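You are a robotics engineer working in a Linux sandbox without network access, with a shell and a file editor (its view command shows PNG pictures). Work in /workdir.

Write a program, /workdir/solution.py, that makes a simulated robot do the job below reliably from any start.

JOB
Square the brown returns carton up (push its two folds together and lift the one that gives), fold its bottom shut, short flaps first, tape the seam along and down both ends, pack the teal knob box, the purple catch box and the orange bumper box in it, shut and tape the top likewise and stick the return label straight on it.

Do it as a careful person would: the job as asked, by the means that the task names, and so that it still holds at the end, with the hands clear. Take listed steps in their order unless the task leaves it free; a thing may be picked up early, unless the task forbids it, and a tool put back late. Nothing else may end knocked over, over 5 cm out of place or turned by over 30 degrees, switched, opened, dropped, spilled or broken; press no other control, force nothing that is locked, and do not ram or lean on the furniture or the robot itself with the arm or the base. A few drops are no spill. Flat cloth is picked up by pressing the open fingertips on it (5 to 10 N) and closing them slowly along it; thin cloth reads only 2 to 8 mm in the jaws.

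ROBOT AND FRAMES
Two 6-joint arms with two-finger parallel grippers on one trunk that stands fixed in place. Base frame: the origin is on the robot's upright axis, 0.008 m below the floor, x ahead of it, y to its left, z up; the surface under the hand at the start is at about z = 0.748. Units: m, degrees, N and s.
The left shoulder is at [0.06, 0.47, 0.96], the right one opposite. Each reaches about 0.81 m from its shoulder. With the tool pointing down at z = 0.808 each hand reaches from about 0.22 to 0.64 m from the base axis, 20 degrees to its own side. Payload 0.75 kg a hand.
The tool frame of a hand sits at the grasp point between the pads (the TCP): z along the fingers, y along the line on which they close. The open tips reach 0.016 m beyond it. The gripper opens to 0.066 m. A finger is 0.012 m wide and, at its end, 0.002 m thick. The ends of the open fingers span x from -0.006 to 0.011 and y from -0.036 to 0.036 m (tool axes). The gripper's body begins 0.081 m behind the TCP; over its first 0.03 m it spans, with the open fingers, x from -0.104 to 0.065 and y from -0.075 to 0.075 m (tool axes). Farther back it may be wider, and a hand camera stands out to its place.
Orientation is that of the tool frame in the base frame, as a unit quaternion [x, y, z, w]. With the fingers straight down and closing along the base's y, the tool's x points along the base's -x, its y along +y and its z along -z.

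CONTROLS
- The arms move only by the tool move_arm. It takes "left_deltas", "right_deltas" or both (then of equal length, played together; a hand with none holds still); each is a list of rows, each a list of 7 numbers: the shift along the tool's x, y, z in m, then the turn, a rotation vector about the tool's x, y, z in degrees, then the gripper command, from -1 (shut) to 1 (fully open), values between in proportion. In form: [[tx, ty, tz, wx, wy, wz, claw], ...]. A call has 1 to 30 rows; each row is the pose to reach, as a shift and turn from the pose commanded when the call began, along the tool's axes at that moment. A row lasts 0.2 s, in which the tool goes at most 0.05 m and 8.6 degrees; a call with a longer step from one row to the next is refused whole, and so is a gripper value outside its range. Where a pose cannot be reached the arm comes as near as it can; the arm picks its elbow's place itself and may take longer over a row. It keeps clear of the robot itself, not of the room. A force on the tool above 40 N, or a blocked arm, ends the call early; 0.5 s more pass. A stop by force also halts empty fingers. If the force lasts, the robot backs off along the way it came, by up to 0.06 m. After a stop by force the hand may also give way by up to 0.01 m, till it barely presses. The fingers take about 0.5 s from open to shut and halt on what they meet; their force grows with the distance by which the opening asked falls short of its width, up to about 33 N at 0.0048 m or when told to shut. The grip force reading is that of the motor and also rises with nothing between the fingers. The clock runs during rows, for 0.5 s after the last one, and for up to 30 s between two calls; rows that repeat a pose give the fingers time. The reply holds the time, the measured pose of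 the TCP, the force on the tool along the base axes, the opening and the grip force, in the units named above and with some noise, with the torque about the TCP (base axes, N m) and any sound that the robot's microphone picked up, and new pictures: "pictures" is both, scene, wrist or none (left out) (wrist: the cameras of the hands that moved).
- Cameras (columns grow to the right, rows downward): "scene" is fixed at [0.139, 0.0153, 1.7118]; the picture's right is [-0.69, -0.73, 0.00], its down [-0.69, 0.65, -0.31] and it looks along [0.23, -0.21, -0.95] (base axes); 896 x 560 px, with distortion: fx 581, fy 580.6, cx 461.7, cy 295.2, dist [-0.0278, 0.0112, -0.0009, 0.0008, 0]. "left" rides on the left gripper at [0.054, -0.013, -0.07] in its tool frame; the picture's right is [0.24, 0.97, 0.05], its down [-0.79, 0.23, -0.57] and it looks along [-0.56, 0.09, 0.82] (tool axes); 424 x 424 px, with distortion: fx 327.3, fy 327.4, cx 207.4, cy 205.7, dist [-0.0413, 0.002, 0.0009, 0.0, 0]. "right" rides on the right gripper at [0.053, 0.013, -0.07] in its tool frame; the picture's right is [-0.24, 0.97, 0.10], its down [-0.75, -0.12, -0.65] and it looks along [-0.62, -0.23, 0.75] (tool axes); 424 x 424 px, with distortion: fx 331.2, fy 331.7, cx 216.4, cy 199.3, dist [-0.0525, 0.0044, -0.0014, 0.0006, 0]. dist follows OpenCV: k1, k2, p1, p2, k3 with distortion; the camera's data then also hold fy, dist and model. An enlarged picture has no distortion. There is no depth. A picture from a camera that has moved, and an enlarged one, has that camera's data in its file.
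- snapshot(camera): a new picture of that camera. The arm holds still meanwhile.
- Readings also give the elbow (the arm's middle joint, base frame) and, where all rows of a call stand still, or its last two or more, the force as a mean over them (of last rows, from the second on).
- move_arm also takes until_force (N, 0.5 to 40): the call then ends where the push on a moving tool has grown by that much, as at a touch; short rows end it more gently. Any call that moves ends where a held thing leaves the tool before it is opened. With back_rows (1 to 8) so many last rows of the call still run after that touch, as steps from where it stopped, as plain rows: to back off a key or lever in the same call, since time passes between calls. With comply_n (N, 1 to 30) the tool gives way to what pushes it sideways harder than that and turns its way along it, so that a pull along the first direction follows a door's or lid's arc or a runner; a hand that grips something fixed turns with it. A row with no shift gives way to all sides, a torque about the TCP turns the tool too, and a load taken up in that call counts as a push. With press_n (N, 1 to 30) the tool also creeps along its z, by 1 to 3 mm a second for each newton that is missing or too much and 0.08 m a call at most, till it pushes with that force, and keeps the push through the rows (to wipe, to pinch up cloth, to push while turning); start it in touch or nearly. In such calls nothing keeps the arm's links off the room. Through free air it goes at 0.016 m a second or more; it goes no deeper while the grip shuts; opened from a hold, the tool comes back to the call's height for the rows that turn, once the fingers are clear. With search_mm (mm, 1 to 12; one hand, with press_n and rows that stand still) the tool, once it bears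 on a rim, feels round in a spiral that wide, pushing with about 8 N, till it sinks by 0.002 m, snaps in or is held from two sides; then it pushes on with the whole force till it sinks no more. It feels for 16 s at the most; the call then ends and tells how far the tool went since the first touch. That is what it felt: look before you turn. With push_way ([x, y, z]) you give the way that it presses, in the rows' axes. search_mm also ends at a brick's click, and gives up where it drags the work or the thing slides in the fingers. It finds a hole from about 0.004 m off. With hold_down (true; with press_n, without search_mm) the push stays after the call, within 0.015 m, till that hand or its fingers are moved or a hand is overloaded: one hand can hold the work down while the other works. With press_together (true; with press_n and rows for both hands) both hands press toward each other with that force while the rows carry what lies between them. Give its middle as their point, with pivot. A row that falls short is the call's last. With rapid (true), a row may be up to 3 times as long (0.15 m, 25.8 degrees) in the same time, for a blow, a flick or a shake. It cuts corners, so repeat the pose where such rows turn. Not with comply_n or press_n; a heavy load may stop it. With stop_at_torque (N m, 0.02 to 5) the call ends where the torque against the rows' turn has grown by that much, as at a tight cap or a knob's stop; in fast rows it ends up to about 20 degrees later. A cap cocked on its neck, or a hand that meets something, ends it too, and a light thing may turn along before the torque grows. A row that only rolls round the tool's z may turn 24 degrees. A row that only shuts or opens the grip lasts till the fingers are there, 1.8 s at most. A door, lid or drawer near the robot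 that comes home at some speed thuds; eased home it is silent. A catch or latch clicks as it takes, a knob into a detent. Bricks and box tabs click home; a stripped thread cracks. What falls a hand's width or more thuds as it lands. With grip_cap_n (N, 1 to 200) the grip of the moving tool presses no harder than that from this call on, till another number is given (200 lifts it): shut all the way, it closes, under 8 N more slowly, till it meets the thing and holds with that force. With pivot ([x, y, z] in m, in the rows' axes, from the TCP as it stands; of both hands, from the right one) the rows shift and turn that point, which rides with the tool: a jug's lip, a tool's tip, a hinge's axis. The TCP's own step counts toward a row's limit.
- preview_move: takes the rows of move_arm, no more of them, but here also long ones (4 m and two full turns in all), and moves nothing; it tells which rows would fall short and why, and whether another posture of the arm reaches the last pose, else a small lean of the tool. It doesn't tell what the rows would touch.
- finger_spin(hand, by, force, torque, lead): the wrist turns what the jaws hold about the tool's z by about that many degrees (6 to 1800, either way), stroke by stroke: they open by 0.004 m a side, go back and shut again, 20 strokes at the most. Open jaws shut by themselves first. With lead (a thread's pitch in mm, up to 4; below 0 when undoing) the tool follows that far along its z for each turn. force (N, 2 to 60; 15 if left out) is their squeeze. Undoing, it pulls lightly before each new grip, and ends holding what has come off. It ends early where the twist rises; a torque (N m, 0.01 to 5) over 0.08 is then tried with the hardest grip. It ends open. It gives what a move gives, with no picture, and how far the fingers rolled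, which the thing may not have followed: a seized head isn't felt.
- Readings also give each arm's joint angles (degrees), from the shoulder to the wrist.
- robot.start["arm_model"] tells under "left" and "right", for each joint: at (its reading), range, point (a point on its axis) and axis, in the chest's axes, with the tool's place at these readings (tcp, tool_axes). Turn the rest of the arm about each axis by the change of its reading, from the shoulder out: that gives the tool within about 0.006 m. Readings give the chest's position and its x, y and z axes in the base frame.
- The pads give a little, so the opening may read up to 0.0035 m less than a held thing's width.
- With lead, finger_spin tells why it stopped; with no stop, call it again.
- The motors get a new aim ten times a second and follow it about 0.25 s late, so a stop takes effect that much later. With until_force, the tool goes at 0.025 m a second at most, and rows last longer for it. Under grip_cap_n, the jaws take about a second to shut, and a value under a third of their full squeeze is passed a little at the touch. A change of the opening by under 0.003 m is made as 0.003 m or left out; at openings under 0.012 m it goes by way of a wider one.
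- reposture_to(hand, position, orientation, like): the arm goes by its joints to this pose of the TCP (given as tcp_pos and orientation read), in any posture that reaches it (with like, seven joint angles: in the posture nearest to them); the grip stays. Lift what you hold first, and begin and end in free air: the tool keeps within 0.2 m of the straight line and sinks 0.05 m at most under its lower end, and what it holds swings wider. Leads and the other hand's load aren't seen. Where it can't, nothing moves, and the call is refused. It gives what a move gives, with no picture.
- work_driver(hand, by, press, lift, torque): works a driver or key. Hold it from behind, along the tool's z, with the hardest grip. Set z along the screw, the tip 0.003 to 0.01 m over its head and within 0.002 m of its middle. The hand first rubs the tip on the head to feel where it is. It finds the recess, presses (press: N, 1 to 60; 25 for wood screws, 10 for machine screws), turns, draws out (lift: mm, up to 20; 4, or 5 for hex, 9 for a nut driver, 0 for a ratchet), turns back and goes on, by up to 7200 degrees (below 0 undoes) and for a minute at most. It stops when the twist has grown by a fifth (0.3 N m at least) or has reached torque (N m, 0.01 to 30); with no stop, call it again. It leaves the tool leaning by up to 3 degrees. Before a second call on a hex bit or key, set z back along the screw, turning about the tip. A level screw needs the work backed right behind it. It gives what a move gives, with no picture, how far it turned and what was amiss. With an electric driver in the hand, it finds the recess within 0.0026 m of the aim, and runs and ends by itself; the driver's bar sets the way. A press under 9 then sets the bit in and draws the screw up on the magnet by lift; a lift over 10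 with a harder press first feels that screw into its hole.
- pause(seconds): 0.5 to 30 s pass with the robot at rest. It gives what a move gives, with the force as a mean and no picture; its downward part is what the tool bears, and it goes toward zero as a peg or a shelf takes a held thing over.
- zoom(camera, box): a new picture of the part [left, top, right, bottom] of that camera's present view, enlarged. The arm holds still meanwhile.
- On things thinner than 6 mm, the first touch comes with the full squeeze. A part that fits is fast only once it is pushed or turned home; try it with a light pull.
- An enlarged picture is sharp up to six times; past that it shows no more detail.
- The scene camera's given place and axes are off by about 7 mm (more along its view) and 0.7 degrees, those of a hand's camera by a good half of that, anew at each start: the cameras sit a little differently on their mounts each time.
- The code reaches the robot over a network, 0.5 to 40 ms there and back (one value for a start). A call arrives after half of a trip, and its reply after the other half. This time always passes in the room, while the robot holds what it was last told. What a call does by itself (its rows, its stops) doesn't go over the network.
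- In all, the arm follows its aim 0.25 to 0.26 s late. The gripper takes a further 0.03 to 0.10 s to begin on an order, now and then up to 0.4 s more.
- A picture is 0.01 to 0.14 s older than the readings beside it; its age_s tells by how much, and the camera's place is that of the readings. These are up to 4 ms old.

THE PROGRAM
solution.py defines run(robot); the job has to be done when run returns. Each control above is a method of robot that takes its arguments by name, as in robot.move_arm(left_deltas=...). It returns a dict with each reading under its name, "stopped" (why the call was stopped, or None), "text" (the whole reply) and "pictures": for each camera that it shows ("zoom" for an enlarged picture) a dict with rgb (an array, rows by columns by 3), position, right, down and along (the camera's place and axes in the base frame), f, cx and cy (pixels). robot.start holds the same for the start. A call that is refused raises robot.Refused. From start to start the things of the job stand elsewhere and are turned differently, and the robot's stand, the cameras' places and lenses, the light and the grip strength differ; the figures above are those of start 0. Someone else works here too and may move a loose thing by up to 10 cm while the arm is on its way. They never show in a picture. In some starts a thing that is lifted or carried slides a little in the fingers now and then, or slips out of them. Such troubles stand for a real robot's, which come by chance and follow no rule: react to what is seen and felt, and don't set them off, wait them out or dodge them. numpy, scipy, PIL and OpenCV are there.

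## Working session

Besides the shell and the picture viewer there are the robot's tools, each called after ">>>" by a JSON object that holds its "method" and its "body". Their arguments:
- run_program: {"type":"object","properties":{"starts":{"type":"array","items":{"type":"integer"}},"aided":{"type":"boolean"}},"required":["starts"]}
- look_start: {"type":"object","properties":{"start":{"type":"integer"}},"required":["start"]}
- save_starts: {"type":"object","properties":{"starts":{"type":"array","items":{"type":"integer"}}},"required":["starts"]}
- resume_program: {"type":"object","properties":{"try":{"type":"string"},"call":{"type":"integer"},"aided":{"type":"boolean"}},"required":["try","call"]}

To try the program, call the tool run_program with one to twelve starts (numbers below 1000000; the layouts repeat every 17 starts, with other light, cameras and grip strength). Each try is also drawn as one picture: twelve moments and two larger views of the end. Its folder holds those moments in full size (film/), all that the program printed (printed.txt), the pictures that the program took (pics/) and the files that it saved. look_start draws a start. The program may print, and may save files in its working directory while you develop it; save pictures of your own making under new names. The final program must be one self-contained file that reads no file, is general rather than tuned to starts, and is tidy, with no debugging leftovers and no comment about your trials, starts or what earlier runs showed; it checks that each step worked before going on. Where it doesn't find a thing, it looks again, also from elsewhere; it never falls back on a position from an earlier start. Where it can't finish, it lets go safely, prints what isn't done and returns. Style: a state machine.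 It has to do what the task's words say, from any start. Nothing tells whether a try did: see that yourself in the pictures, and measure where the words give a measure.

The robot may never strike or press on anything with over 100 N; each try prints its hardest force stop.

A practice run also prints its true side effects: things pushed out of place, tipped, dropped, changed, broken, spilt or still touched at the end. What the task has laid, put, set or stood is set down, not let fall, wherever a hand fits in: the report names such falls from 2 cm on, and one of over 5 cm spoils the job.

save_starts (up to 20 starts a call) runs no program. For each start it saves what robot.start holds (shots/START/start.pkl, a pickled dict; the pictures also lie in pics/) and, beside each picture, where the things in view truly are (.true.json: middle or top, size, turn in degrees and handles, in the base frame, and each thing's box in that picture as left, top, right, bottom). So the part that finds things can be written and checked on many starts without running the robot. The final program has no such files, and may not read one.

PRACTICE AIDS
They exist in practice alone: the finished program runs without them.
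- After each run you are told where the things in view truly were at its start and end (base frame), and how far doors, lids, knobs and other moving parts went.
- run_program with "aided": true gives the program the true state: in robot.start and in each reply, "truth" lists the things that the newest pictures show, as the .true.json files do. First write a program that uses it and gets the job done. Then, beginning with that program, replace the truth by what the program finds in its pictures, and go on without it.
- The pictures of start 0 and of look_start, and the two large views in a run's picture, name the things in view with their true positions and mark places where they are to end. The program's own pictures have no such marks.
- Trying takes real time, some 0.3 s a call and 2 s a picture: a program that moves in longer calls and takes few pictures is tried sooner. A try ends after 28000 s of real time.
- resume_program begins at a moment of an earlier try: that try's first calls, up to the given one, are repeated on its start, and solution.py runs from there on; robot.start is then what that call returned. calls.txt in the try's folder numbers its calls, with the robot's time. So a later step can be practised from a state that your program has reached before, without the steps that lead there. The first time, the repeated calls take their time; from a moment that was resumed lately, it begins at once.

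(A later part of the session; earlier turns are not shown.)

```bash
cd /workdir && ls && wc -l src/*.py && cat src/p9_tape.py
```

```text
B
DRY
F
G
L
P
PP
R
S
T
TC
TT
__pycache__
_e.py
build.sh
cache
dry.py
dry.sh
ed.py
exp
last.sh
mk.sh
mont.py
off.py
pics
runs
shots
sim.py
solution.py
src
start0
v
   156 src/dev0.py
    86 src/harness.py
   214 src/p1_geometry.py
   368 src/p2_motion.py
   210 src/p3_cameras.py
   156 src/p4_fitting.py
   195 src/p5_things.py
   355 src/p6_bench.py
   455 src/p7_carton.py
   159 src/p8_boxes.py
   251 src/p9_tape.py
   115 src/p9b_label.py
   243 src/p9c_job.py
     6 src/q_run.py
  2969 total
# ---------------------------------------------------------------- taping

GUN_WEIGHT = 4.4
GUN_GRIP = vec(-0.044, -0.017, -0.024)  # of the fingertips: past the handle, where it has less play to twist
GUN_HANG = GUN_GRIP - (0.003, 0, 0)  # where they hold it once it hangs
GUN_CREEP = 0.007  # how far it has slid on in them by the time it is laid down
GUN_BALLS = np.array([(x, -0.017, 0, 0.02) for x in (-0.135, -0.1, -0.065, -0.03)]
                     + [(*(GUN_ROLL + 0.028 * heading(way)), 0.032) for way in range(0, 360, 72)]
                     + [(0.11, -0.033, 0, 0.022)] + [(*(GUN_ROLLER + z * Z), 0.015) for z in (-0.016, 0.016)])
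WALL = END_FACE + ROLLER_RADIUS
TAPE_DOWN = 0.053
TWIST_SAG = 9  # how much farther a level gun's roller sinks than its twist prises the jaws
HANDIEST_SPOT = vec(0.345, -0.165, -33)  # x, y and yaw of the carton that suit both arms' reach best

# Lifted by its handle, the gun swings in the fingers until the handle meets the hand's camera.
GUN_IN_HAND = aim(0, 58).T
HELD_GUN = Cargo(GUN, 2 * GUN_HANDLE.half[1], GUN_WEIGHT, np.c_[(GUN_BALLS[:, :3] - GUN_HANG) @ GUN_IN_HAND.T, GUN_BALLS[:, 3]],
                 -GUN_IN_HAND @ GUN_HANG, GUN_IN_HAND @ (GUN_ROLLER - GUN_HANG), GUN_IN_HAND[:, 2])

# A stroke of the roller has stations (along, up, lean) on the way in, on the carton and on the
# way out, the force with which it bears (along, up), the rips that are heard if the tape takes
# and the spots (along, up) where the tape is then seen. On an end wall the roller bears hard
# enough once the gun twists in the jaws and prises them so far apart.
Stroke = namedtuple("Stroke", "way_in run way_out force rips spots prise", defaults=[0])
UP_FAR_END = Stroke([(WALL + 0.035, -0.03, -3), (WALL + 0.02, -TAPE_DOWN, -3)],
                    [(WALL - 0.01, -TAPE_DOWN, -3), (WALL - 0.01, -0.005, -1)], [(WALL, 0, 2), (WALL, 0.032, 6)],
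                    (-6, 0), 2, [(END_FACE + 0.001, up) for up in (-0.015, -0.035)], 0.0016)
FAR_SEAM = Stroke([(0.097, 0.032, 8)], [(0.097, ROLLER_RADIUS, 8), (0.025, ROLLER_RADIUS, 8)], [(0.025, 0.03, 8)],
                  (0, -9), 2, [(along, 0.004) for along in (0.1, 0.08, 0.06, 0.04, 0.02)])
NEAR_SEAM = Stroke([(0.025, 0.03, 40)], [(0.03, ROLLER_RADIUS, 40), (-0.108, ROLLER_RADIUS, 52)], [(-0.112, 0.026, 56)],
                   (0, -10.5), 5, [(-along, 0.004) for along in (0, 0.02, 0.04, 0.06, 0.08, 0.1)])
DOWN_NEAR_END = Stroke([(-WALL - 0.02, 0.022, 56), (-WALL - 0.02, -0.013, 57)],
                       [(0.002 - WALL, -0.013, 58), (0.002 - WALL, -TAPE_DOWN - 0.005, 58)],
                       [(-WALL - 0.025, -TAPE_DOWN + 0.005, 55), (-WALL - 0.025, 0.02, 48), (-WALL, 0.06, 35)],
                       (3, 0), 2, [(-END_FACE - 0.001, up) for up in (-0.015, -0.035)], 0.001)
FIRST_HALF, SECOND_HALF = [UP_FAR_END, FAR_SEAM], [NEAR_SEAM, DOWN_NEAR_END]
STROKES = FIRST_HALF + SECOND_HALF


class Taping:
    """One side's strokes: those still to be made, and those made, by whether the tape was heard to take."""

    def __init__(self):
        self.to_do, self.taken, self.missed = STROKES.copy(), [], []


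def roller_at(carton, along, up, lean, roller):
    """The hand's waypoint with the roller, given in its axes, at a place on the carton and the gun leaning back."""
    nose = sin(lean) * carton.along - cos(lean) * Z
    axes = np.column_stack([nose, np.cross(nose, carton.across), -carton.across]) @ GUN_IN_HAND.T
    return Waypoint(carton.top(along, 0, up) - axes @ roller, axes, SHUT, bend=1 if lean < 25 else -1)


def roller_path(carton, strokes, roller=HELD_GUN.nose):
    return [roller_at(carton, *station, roller) for stroke in strokes for station in stroke.way_in + stroke.run + stroke.way_out]


def sight_gun(bench):
    """Notes from the latest views how far the gun has swung in the fingers."""
    mover = bench.mover
    place, axes = mover.true_pose(RIGHT)

    def pose(params):
        gun_axes = axes @ GUN_IN_HAND @ to_matrix(np.r_[0, params[1:]])
        return place - gun_axes @ (GUN_HANG + params[0] * Z), gun_axes

    mover.arms[RIGHT].cargo = HELD_GUN._replace(balls=NO_BALLS)
    fitter = Fitter(lambda params: assemble([GUN_SHAPE], *pose(params)), list(map(bench.eyes.correct, bench.views)), bench.others())
    swung, = fitter.search([vec(0, swing, 0) for swing in range(-24, 13)], blur=0.002)
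    fit = fitter.refine(swung, vec(0.003, 2, 1))
    origin, gun_axes = pose(fit * (fitter.support(fit) > 0.25))
    aside = ((origin + gun_axes @ GUN_ROLLER - place) @ axes - HELD_GUN.nose) @ HELD_GUN.upside
    LOG("gun", fit, fitter.support(fit), aside)
    mover.arms[RIGHT].cargo = HELD_GUN._replace(nose=HELD_GUN.nose + aside * HELD_GUN.upside,
                                                width=min(mover.opening(RIGHT), HELD_GUN.width))


def flap_holds(carton):
    """Ways for the open left fingertips to come down on both long flaps and press them shut."""
    for along, pitch in itertools.product((-0.04, -0.055, -0.07), (45, 40, 35)):
        yield [Waypoint(carton.top(along, 0, up), aim(carton.yaw - 12, pitch), claw, -press * Z) for up, claw, press in
               ((0.1, OPEN, 0), (0.045, OPEN, 0), (0.025, 0.6, 5), (0.004, 0.5, 13))]


def side_holds(carton):
    """Ways for the back of a left finger to press on the carton's top edge; its tip would pierce the board."""
    for swing, pitch in itertools.product((52, 47, 42), (19, 22)):
        down = Waypoint(carton.top(-0.02, 0.052, 0.005), aim(carton.yaw - swing, pitch, -90), SHUT, -11 * Z - carton.along)
        yield [moved(down, 0.06 * Z + 0.02 * carton.across), moved(down, 0.01 * Z), down]


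def best_left_hold(mover, carton, ways):
    return easiest(ways(carton), lambda path: mover.ease(LEFT, path, (FLAT, CARTON)))


def work_ease(mover, carton):
    """Rates a place for the standing carton by how easily the hands fold and tape it there."""
    arm = mover.arms[RIGHT]
    cargo, arm.cargo = arm.cargo, EMPTY
    eases = [best_left_hold(mover, carton, ways)[1] for ways in (flap_holds, side_holds)]
    eases += [best_fold(mover, carton, side)[1] for side in (FAR_END, LEFT_SIDE)]
    arm.cargo = HELD_GUN
    eases += [mover.ease(RIGHT, roller_path(carton, half), (CARTON, GUN, *BOXES)) for half in (FIRST_HALF, SECOND_HALF)]
    arm.cargo = cargo
    return min(eases)


def work_spot(bench, posture):
    """The standing carton at a place where the hands can fold and tape it."""
    return nearest_stand(bench, HANDIEST_SPOT, posture, lambda place: [bearing(RIGHT, place) - 80],
                         lambda carton: [carton.footprint(HAND_ROOM)], functools.partial(work_ease, bench.mover))


def gun_path(mover, params):
    """From above the gun's handle down to the grip on it."""
    origin, axes = pose_of(params)
    grips = [Waypoint(origin + axes @ GUN_GRIP + GUN_HALF_THICKNESS * Z, aim(params[2] + twist, pitch), 0.5)
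             for twist in (0, 6, -6) for pitch in (62, 68, 74, 80)]
    return easiest(([moved(grip, 0.1 * Z), moved(grip, 0.04 * Z), grip] for grip in grips),
                   lambda path: mover.ease(RIGHT, path, (GUN, TABLE, CARTON)))[0]


def grip_gun(bench):
    mover = bench.mover
    mover.go(0.07, 2, **bench.approach(GUN, lambda: {RIGHT: gun_path(mover, bench.things[GUN].params)}))
    mover.grip(RIGHT, SHUT, 6, grip_cap_n=20)


def lift_gun(bench):
    """Lifts the gun in a grip that lets it swing onto its rest, then grips it with all force."""
    bench.lift(RIGHT, HELD_GUN, 0.09)
    bench.mover.grip(RIGHT, SHUT, grip_cap_n=200)


def lay_gun(bench, params):
    mover = bench.mover
    mover.arms[RIGHT].cargo = EMPTY
    path = gun_path(mover, slid(params, -GUN_CREEP * heading(params[2])))
    mover.arms[RIGHT].cargo = HELD_GUN
    lowering = [moved(path[-1], up * Z)._replace(claw=SHUT) for up in (0.06, 0.01, 0)]
    mover.travel(right=lowering)
    mover.go(0.07, 2, right=lowering)
    mover.arms[RIGHT].cargo, bench.things[GUN].params = EMPTY, params
    bench.note(GUN)
    mover.grip(RIGHT, path[-1].claw)
    mover.go(right=path[::-1])


def roll(bench, stroke, taping):
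    """Feels for the carton with the roller and runs it through a stroke, the harder the more often that has missed.

    Returns whether the tape was heard to take.
    """
    mover, carton, gun = bench.mover, bench.things[CARTON], bench.mover.arms[RIGHT].cargo
    effort = 1 + 0.3 * min(taping.missed.count(stroke), 3)
    force = effort * (stroke.force[0] * carton.along + stroke.force[1] * Z)
    way_in, run, way_out = ([roller_at(carton, *station, gun.nose) for station in part] for part in stroke[:3])
    mover.sounds.clear()
    mover.go(0.06, right=way_in)
    off = -mover.error(RIGHT) * Z * bool(stroke.prise)
    mover.go(0.06, 0, right=[moved(run[0], off)])
    for _ in range(8):
        mover.go(0.04, right=[moved(run[0], off)._replace(force=force)])
        error, prised = mover.error(RIGHT), mover.opening(RIGHT) - gun.width
        _, aside, above = (error + off) @ carton.axes
        if stroke.prise:
            above -= TWIST_SAG * prised * sin(stroke.run[0][2])
            miss = 5 * (effort * stroke.prise - prised) * unit(force) - 0.7 * above * Z
        else:
            miss = (error[2] + 0.003) * Z
        LOG("  bear", vec(aside, above, prised * 10))
        require(abs(above) < 0.021, "the roller has missed its place on the carton")
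        miss -= 0.6 * aside * carton.across
        off += miss
        if np.linalg.norm(miss) < 0.003 or off @ unit(force) > 0.027:
            break
    TRACE(mover, bench, True, carton.top())
    mover.go(0.015, right=[moved(waypoint, off)._replace(force=force) for waypoint in run])
    TRACE(mover, bench, True, carton.top())
    mover.check_hold(RIGHT)
    mover.go(0.06, 0, right=way_out)
    LOG("rips", mover.sounds.count("rip"))
    taken = mover.sounds.count("rip") >= stroke.rips
    (taping.taken if taken else taping.missed).append(stroke)
    return taken


def tape_seam(bench, taping):
    """Makes the strokes that are still to be made, while the left hand holds the carton."""
    mover = bench.mover
    mover.travel(right=roller_path(bench.things[CARTON], taping.to_do[:1]))
    ways = flap_holds if taping.to_do[0] in FIRST_HALF else side_holds
    hold = bench.approach(CARTON, lambda: {LEFT: best_left_hold(mover, bench.things[CARTON], ways)[0]})[LEFT]
    sight_gun(bench)
    mover.go(0.05, 2, left=hold)
    require(mover.error(LEFT)[2] < 0.008, "the long flaps do not go down")
    bench.rivals = [bench.things[CARTON]]
    bench.note(CARTON, bench.things[CARTON].with_flaps(LONG_FLAPS, 90))
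    bench.glance(CARTON, [LEFT])
    for stroke in taping.to_do.copy():
        if stroke == NEAR_SEAM and ways is flap_holds:
            lifted, hold = moved(hold[-1], 0.04 * Z), best_left_hold(mover, bench.things[CARTON], side_holds)[0]
            mover.go(0.08, left=[lifted, *hold])
            mover.change_wrist(RIGHT, roller_path(bench.things[CARTON], SECOND_HALF, mover.arms[RIGHT].cargo.nose))
        taken = roll(bench, stroke, taping)
        if not taken:
            mover.go(0.06, 0, right=roller_path(bench.things[CARTON], [stroke])[:1])
            bench.glance(CARTON, [LEFT])
            taken = roll(bench, stroke, taping)
        carton = bench.things[CARTON]
        if stroke == FAR_SEAM and not carton.taped:
            require(taken, "the tape has not taken")
            bench.note(CARTON, Carton(carton.posture, carton.params, taped=True))
        taping.to_do.remove(stroke)
    mover.go(0.08, left=hold[::-1])
    bench.rivals = []


def looks_bare(carton, views, along, up):
    """Whether all views of a spot on the seam's line show it in the colour that the board has to its sides."""
    spot = carton.top(along, 0, up)
    points = spot + np.multiply.outer([(-0.013, -0.006, 0.006, 0.013), (-0.055, -0.043, 0.043, 0.055)], carton.across)
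    contrasts = []
    for view in views:
        seen = view.sees(points)
        if seen.any(1).all() and unit(view.place - spot) @ (Z if up > 0 else np.sign(along) * carton.along) > 0.3:
            tone = np.log(sample(view.rgb, view.project(points)) + 10.0)
            tape, board = (np.median(tints[shown]) for tints, shown in zip(tone[..., 0] - tone[..., 2], seen))
            contrasts.append(abs(tape - board))
    SPOT(round(max(contrasts, default=-1), 2))
    return max(contrasts, default=1) < 0.22


def missing_strokes(bench, taping):
    """Looks at the seam and at both ends; returns the strokes from the first to the last that has left no tape.

    Glare can hide tape, so a stroke that has twice been heard to take counts as done.
    """
    views = []
    for aside in (0, -20, 20):
        carton = bench.things[CARTON]
        for hand, end, swing in ((RIGHT, 1, -55), (LEFT, -1, 15)):
            bench.watch(carton.top(end * END_FACE), [hand], swing + aside, end * carton.along)
        carton = bench.look(CARTON)
        views += bench.views
        bare = [index for index, stroke in enumerate(STROKES) for spot in stroke.spots
                if taping.taken.count(stroke) < 2 and looks_bare(carton, views, *spot)]
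        LOG("bare", bare, SPOT())
        if not bare:
            return []
    return STROKES[bare[0]:bare[-1] + 1]
```

```bash
cd /workdir; cat B; cat TT
```

```text
#!/bin/bash
cd /workdir; (python3 _e.py && echo > _e.py && ./build.sh "$@" && echo built) || echo "broken (" > solution.py
#!/usr/bin/env python3
# TT glob : one line per taping pass: stroke start>end (true roller mm; walls: up, seam: along), across, opening, rips
import re,glob,sys
for d in sorted(glob.glob('runs/'+sys.argv[1])):
    o=[];R=[]
    for l in open(d+'/log.txt'):
        if 'STATE TAPE' in l: o.append(f'\n{d[5:].replace("start","")}@{l[1:].split()[0]}')
        if m:=re.search(r'ROL (\S+) d (\S+) lean(\S+) \S+ w(\S+)',l): R.append((eval(m[1]),int(m[3]),m[4]))
        if 'snap' in l and '!!' in l: o.append('s')
        if m:=re.search(r'\] bare (\[.*?\])',l):
            if not o[-1].startswith('bare'): o.append('')
            o[-1]='bare'+m[1].replace(', ','')
        if (m:=re.search(r'\] rips (\d+)',l)) and len(R)>1:
            a,b=R[-2:]; wall=abs(a[0][0])>118; k=2*wall; o.append(f"{('FW' if a[0][0]>0 else 'NW') if wall else 'fs' if a[1]<25 else 'ns'} {a[0][k]}>{b[0][k]},{b[0][1]}{' w'+a[2] if wall else ''} r{m[1]};"); R=[]
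    print(*o,end='')
```

```bash
cd /workdir && cat src/p2_motion.py
```

```text
# ---------------------------------------------------------------- motion

ROW_TIME = 0.2
JOINT_STEP = vec(5, 4.5, 6, 10, 8, 10)  # degrees per row through free air
SAFE_GAP = 0.03
MOST_LAG = 0.045  # a hand that trails its command by much more counts as blocked
NOUGHT = np.zeros(3)
OPEN, SHUT = 1.0, -1.0

# Where a hand's fingertips are to be, how it is turned, its claw, the force that it exerts and,
# where that matters, the sign of its wrist's bend.
Waypoint = namedtuple("Waypoint", "place axes claw force bend", defaults=[NOUGHT, 0])

# What a hand holds: its name, width and weight and, in the hand's axes, its covering balls, its centre
# of mass, the point with which it presses and a direction that must not come to point downward.
Cargo = namedtuple("Cargo", "name width weight balls centre nose upside", defaults=[NOUGHT] * 3)
EMPTY = Cargo(None, 0, 0, NO_BALLS)


def require(condition, trouble):
    if not condition:
        raise Setback(trouble)


def moved(waypoint, by):
    """The waypoint shifted and relieved of its force."""
    return Waypoint(waypoint.place + by, waypoint.axes, waypoint.claw)


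def line(start, end, count):
    """Evenly spaced waypoints after `start` and up to `end`."""
    shares = np.arange(1, count + 1)[:, None] / count
    turns = start.axes @ to_matrix(shares * to_vector(start.axes.T @ end.axes))
    return [Waypoint(start.place + share * (end.place - start.place), axes, end.claw,
                     start.force + share * (end.force - start.force)) for share, axes in zip(shares, turns)]


def rows_needed(start, end, speed):
    return math.ceil(max(np.linalg.norm(end.place - start.place) / (speed * ROW_TIME),
                         np.linalg.norm(end.force - start.force) / 2, angle_between(start.axes, end.axes) / 6, 1))


def rows_apart(q, other_q):
    return np.linalg.norm((q - other_q) / JOINT_STEP, axis=-1)


def joint_line(start, end):
    return np.linspace(start, end, int(2 * rows_apart(start, end)) + 2)


def claw_for(opening):
    return min(opening / 0.033 - 1, OPEN)


class Arm:
    """One arm: its calibration, what it was last told and what it holds."""

    def __init__(self, hand):
        self.hand = hand
        self.offset = np.zeros(6)  # true joint angles less the read ones
        self.mount = np.zeros(6)  # shift and turn of its camera from the stated place
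        self.sense = np.zeros(6)  # the way each joint last moved
        self.claw, self.force = OPEN, NOUGHT
        self.cargo = EMPTY
        self.q = None  # true joint angles that it is meant to have
        self.sent = None  # TCP pose that the robot holds as its command

    @property
    def pose(self):
        return forward(self.hand, self.q)

    @property
    def waypoint(self):
        return Waypoint(*self.pose, self.claw, self.force)

    def nose(self, q):
        place, axes = forward(self.hand, q)
        return place + axes @ self.cargo.nose

    def margin(self, q):
        """Degrees left to the nearest joint limit."""
        read = q - self.offset
        return np.minimum(read - JOINT_LOW, JOINT_HIGH - read).min(-1)

    def follow(self, q, path):
        """The joint angles at each of some closely spaced waypoints, going on from q."""
        return [q := nearest(inverse(self.hand, waypoint.place, waypoint.axes), q) for waypoint in path]

    def postures(self, path):
        """The joint angles at each waypoint, with the wrist bent the way that suits the whole path."""
        q = [inverse(self.hand, path[0].place, path[0].axes)]
        for start, end in zip(path, path[1:]):
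            q += self.follow(q[-1], [end])
            if abs(q[-1][3] - q[-2][3]) > 30 or q[-1][4] * q[-2][4] < 0:
                q[-1] = self.follow(q[-2], line(start, end, rows_needed(start, end, 0.07)))[-1]
        q = np.array(q)
        other = other_wrist(q[0]) + (q - q[0]) * (1, 1, 1, 1, -1, 1)
        if path[0].bend:
            return q if path[0].bend > 0 else other
        return max(q, other, key=lambda way: min(self.margin(way).min(), 30) - abs(way[0] - self.q).sum() / 60)

    def ready_for(self, path):
        """Whether the arm is at the start of a path, with its wrist bent the right way."""
        place, axes = self.pose
        return (np.linalg.norm(path[0].place - place) < 0.02 and angle_between(path[0].axes, axes) < 12
                and abs(self.postures(path)[0] - self.q).max() < 90)

    def balls(self, q=None, claw=None):
        return arm_balls(self.hand, self.q if q is None else q,
                         self.claw if claw is None else claw, self.cargo.balls)

    def strained(self):
        """The joint angles to aim at, so that the soft joints bear the cargo and exert the force."""
        place, axes = self.pose
        return (self.q + deflection(self.hand, self.q, place + axes @ self.cargo.centre, self.cargo.weight * Z)
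                + deflection(self.hand, self.q, self.nose(self.q), self.force))

    def rows(self, steps):
        """Rows for move_arm that bring the arm truly to each (q, claw, force) in turn."""
        origin, origin_axes = self.sent
        rows = []
        for step in steps:
            before = self.strained()
            self.q, self.claw, self.force = step
            self.sense = np.clip(self.sense + (self.strained() - before) / 0.3, -1, 1)
            place, axes = forward(self.hand, self.strained() + friction_lead(self.q, self.sense) - self.offset)
            last, last_axes = self.sent
            place, axes = self.sent = (last + limited(place - TIPS_PAST_TCP * axes[:, 2] - last, 0.049),
                                       last_axes @ to_matrix(limited(to_vector(last_axes.T @ axes), 8.5)))
            rows.append([float(v) for v in (*(place - origin) @ origin_axes, *to_vector(origin_axes.T @ axes), self.claw)])
        return rows


class Mover:
    """Moves both arms, along straight lines or on planned paths round the known obstacles."""

    def __init__(self, robot):
        self.robot = robot
        self.reading = robot.start
        self.arms = {hand: Arm(hand) for hand in HANDS}
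        self.obstacles = {"shoulder plate": [SHOULDER_PLATE]}
        self.sounds = []

    def read_pose(self, hand):
        axes = Rotation.from_quat(self.reading[hand + "_orientation"]).as_matrix()
        return vec(*self.reading[hand + "_tcp_pos"]), axes

    def read_joints(self, hand):
        place, axes = self.read_pose(hand)
        return nearest(inverse(hand, place + TIPS_PAST_TCP * axes[:, 2], axes),
                       MIRROR[hand] * np.delete(self.reading[hand + "_joint angles"], 2))

    def true_joints(self, hand):
        return self.read_joints(hand) + self.arms[hand].offset

    def true_pose(self, hand):
        return forward(hand, self.true_joints(hand))

    def error(self, hand):
        """How far the fingertips, or the nose of what they hold, are from where they are meant to be."""
        arm = self.arms[hand]
        return arm.nose(self.true_joints(hand)) - arm.nose(arm.q)

    def closing_in(self):
        """How much nearer to each other the hands are than their waypoints."""
        return (self.error(LEFT) - self.error(RIGHT)) @ unit(self.arms[RIGHT].pose[0] - self.arms[LEFT].pose[0])

    def opening(self, hand):
        return self.reading[hand + "_gripper_width"]

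    def empty(self, hands):
        return [hand for hand in hands if self.arms[hand].cargo is EMPTY]

    def holding(self, hand):
        width = self.arms[hand].cargo.width
        return width - min(0.006, 0.7 * width) <= self.opening(hand) < max(width + 0.006, 0.02)

    def check_hold(self, hand):
        require(self.holding(hand), f"the {self.arms[hand].cargo.name} is not in the fingers")

    def adopt(self, hand):
        """Takes the measured pose as the commanded one, as the robot does after a stop."""
        arm = self.arms[hand]
        arm.sent, arm.q = self.read_pose(hand), self.true_joints(hand)
        arm.sense, arm.force = np.zeros(6), NOUGHT

    def anchor(self, hand):
        """Commands the present pose outright, so that later rows have a known origin."""
        for _ in range(4):
            self.adopt(hand)
            try:
                self.reading = self.robot.reposture_to(
                    hand=hand, position=list(self.reading[hand + "_tcp_pos"]),
                    orientation=list(self.reading[hand + "_orientation"]), like=list(self.reading[hand + "_joint angles"]))
                return
            except self.robot.Refused:  # the hand is too near the robot's body
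                away = (0.008 * (X + Z) @ self.read_pose(hand)[1]).tolist()
                self.reading = self.robot.move_arm(**{hand + "_deltas": [[*away, 0, 0, 0, self.arms[hand].claw]] * 2})

    def play(self, steps, hold=1, tries=3, **options):
        """Plays a list of (q, claw, force) for each hand named, one row apiece."""
        length = max(map(len, steps.values())) + hold
        steps = {hand: s + s[-1:] * (length - len(s)) for hand, s in steps.items()}
        for first in range(0, length, 30):
            rows = {hand + "_deltas": self.arms[hand].rows(s[first:first + 30]) for hand, s in steps.items()}
            self.reading = self.robot.move_arm(**rows, **options)
            self.sounds += str(self.reading.get("heard") or "").replace(",", " ").split()
            if self.reading["stopped"]:
                for hand in steps:
                    self.adopt(hand)
                raise Setback(f"the move was stopped: {self.reading['stopped']}")
            if short := re.search(r"out of reach.*?row (\d+)", self.reading["text"]):
                return self.play_on({hand: s[min(first + int(short[1]), length - 1):] for hand, s in steps.items()}, tries - 1)
        for hand in steps:
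            self.arms[hand].q = nearest(self.arms[hand].q, self.true_joints(hand))

    def play_on(self, steps, tries):
        """Takes up the steps that were left when a row fell short."""
        for hand in steps:
            self.anchor(hand)
        if tries and all(rows_apart(self.arms[hand].q, s[0][0]) < 8 for hand, s in steps.items()):
            self.play({hand: [(q, *s[0][1:]) for q in joint_line(self.arms[hand].q, s[0][0])] + s
                       for hand, s in steps.items()}, 0, tries)
        else:
            require(all(np.linalg.norm(forward(hand, s[-1][0])[0] - self.arms[hand].pose[0]) < 0.012
                        for hand, s in steps.items()), "a move fell short")

    def go(self, speed=0.12, hold=1, **paths):
        """Takes each hand named along straight lines through its waypoints, in step."""
        lines = {hand: [self.arms[hand].waypoint] for hand in paths}
        for ends in zip(*paths.values()):
            count = max(rows_needed(lines[hand][-1], end, speed) for hand, end in zip(paths, ends))
            for hand, end in zip(paths, ends):
                lines[hand] += line(lines[hand][-1], end, count)
        joints = {hand: np.array(self.arms[hand].follow(self.arms[hand].q, lines[hand])) for hand in paths}
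        splits = np.ceil(np.max([abs(np.diff(q, axis=0)).max(1) for q in joints.values()], axis=0) / 10 + 1e-6)
        steps = {}
        for hand, q in joints.items():
            margins = self.arms[hand].margin(q)
            if margins.min() < min(margins[0] - 0.5, 0):
                LOG("reach", hand, q[margins.argmin()], margins.argmin(), len(q))
                raise Setback(f"a move is beyond the {hand} arm's reach")
            steps[hand] = [(part, waypoint.claw, waypoint.force)
                           for start, end, waypoint, split in zip(q, q[1:], lines[hand][1:], splits)
                           for part in np.linspace(start, end, int(split) + 1)[1:]]
        self.play(steps, hold)

    def shift(self, speed=0.12, hold=1, **shifts):
        self.go(speed, hold, **{hand: [moved(self.arms[hand].waypoint, by)] for hand, by in shifts.items()})

    def let_down(self, hands):
        """Lowers hands until what they hold rests on something."""
        for _ in range(30):
            starts = {hand: self.arms[hand].waypoint for hand in hands}
            self.go(0.06, **{hand: [start._replace(place=start.place - 0.01 * Z)] for hand, start in starts.items()})
            if np.mean([self.error(hand)[2] for hand in hands]) > 0.007:
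                break
        for hand in hands:
            self.arms[hand].cargo = EMPTY

    def change_wrist(self, hand, path):
        """Goes to the start of a path through the straight wrist, the cargo's nose taking the shortest way."""
        arm = self.arms[hand]
        route = joint_line(arm.q, arm.postures(path)[0])
        for q, target in zip(route, np.linspace(arm.nose(route[0]), arm.nose(route[-1]), len(route))):
            q[:3] = least_squares(lambda upper: arm.nose(np.r_[upper, q[3:]]) - target, q[:3]).x
        self.play({hand: [(q, arm.claw, NOUGHT) for q in route]})

    def grip(self, hand, claw, hold=3, **options):
        self.play({hand: [(self.arms[hand].q, claw, self.arms[hand].force)]}, hold, **options)

    def wait(self, seconds):
        self.reading = self.robot.pause(seconds=seconds)

    def clearance(self, hand, q, claw=None, ignore=(), other_q=None):
        """Least gap to the obstacles, and to the other arm unless "arm" is to be ignored."""
        centres, radii = self.arms[hand].balls(q, claw)
        gaps = [(distance_to(slab, centres) - radii).min(-1)
                for name, slabs in self.obstacles.items() if name not in ignore for slab in slabs]
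        column = Slab(SHOULDER[hand] - 0.06 * Z, np.eye(3), vec(0.06, 0.06, 0.1))
        gaps.append((distance_to(column, centres) - radii)[..., :-12].min(-1))
        if "arm" not in ignore:
            others, other_radii = self.arms[LEFT if hand == RIGHT else RIGHT].balls(other_q)
            apart = np.linalg.norm(centres[..., None, :] - others[..., None, :, :], axis=-1)
            gaps.append((apart - radii[:, None] - other_radii).min((-1, -2)))
        return np.min(gaps, axis=0)

    def ease(self, hand, path, ignore=()):
        """How easily a hand passes through waypoints: 1 with ample room, below 0 not at all."""
        q = self.arms[hand].postures(path)
        gaps = self.clearance(hand, q, max(waypoint.claw for waypoint in path), ("arm", *ignore))
        return min((self.arms[hand].margin(q).min() - 1) / 8, (q[:, 2].min() - 48) / 12,
                   0.45 + abs(q[:, 4]).min() / 50, gaps.min() / 0.015, 1)

    def plan(self, hand, goal, claw, other_q):
        """Joint angles, row by row, of a free route: random trees grown from both ends, then pulled taut."""
        arm = self.arms[hand]
        ends = np.array([arm.q, goal])
        end_gaps = self.clearance(hand, ends, claw, other_q=other_q) - 0.004
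        random = np.random.default_rng(0)

        def reached(start, end):
            way = joint_line(start, end)
            wanted = np.minimum((end_gaps + 0.004 * rows_apart(way[:, None], ends)).min(1), SAFE_GAP)
            free = self.clearance(hand, way, claw, other_q=other_q) > wanted
            free &= (forward(hand, way)[1] @ arm.cargo.upside)[:, 2] > -0.2
            return end if free.all() else way[max(free.argmin() - 2, 0)]

        def extend(tree, target):
            route = min(tree, key=lambda route: rows_apart(route[-1], target))
            tree.append(route + [reached(route[-1], target)])
            return tree[-1][-1]

        trees, target = ([[arm.q]], [[goal]]), goal
        for attempt in range(1, 500):
            meeting = extend(trees[1 - attempt % 2], target)
            if extend(trees[attempt % 2], meeting) is meeting:
                break
            spread = min(1 + attempt / 8, 7)
            target = arm.q + np.clip(random.uniform(-0.3, 1.3), 0, 1) * (goal - arm.q)
            target += random.normal(size=6) * random.uniform(0, spread) * JOINT_STEP
            target[1] -= random.uniform(0, 8 * spread)
            target = target.clip(JOINT_LOW + 8, JOINT_HIGH - 8)
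        else:
            raise Setback(f"there is no free path for the {hand} arm")
        corners = trees[0][-1] + trees[1][-1][-2::-1]
        route = np.vstack([joint_line(a, b) for a, b in zip(corners, corners[1:])])
        for _ in range(60 * (attempt > 1)):
            first, last = np.sort(random.integers(-4, len(route) + 4, 2)).clip(0, len(route) - 1)
            if (reached(route[first], route[last]) == route[last]).all():
                route = np.vstack([route[:first], joint_line(route[first], route[last]), route[last + 1:]])
        return self.paced(hand, route)

    @staticmethod
    def paced(hand, q):
        """Spreads rows over a path in joint space, easing in and out."""
        places, axes = forward(hand, q)
        effort = np.max([np.linalg.norm(np.diff(places, axis=0), axis=1) / 0.036,
                         [angle_between(a, b) / 6.5 for a, b in zip(axes, axes[1:])],
                         abs(np.diff(q, axis=0) / JOINT_STEP).max(1)], axis=0)
        done = np.r_[0, np.cumsum(effort + 1e-9)]
        pace = np.r_[0.4, np.ones(math.ceil(done[-1]) - 1), 0.5, 0.2]
        marks = np.cumsum(pace) / pace.sum() * done[-1]
        return np.column_stack([np.interp(marks, done, joint) for joint in q.T])

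    def travel(self, hold=1, **paths):
        """Takes each hand named to the start of its path on a free route; both at once where that is safe."""
        routes = {}
        for hand, path in paths.items():
            arm = self.arms[hand]
            goal = arm.postures(path)[0]
            if arm.margin(goal) < 0:
                LOG("reach", hand, goal)
                raise Setback(f"a place is beyond the {hand} arm's reach")
            other_q = next(iter(routes.values()))[-1] if routes else None
            routes[hand] = self.plan(hand, goal, max(path[0].claw, arm.claw), other_q)
        steps = {hand: [(q, paths[hand][0].claw, NOUGHT) for q in route] for hand, route in routes.items()}
        if len(routes) == 2:
            rows = np.arange(max(map(len, routes.values())))
            left, right = (routes[hand].take(rows, axis=0, mode="clip") for hand in HANDS)
            gaps = self.clearance(LEFT, left, ignore=self.obstacles, other_q=right)
            if gaps.min() < min(SAFE_GAP, gaps[0], gaps[-1]):
                first = next(iter(paths))
                self.play({first: steps.pop(first)}, 0)
        if steps:
            self.play(steps, hold)
```

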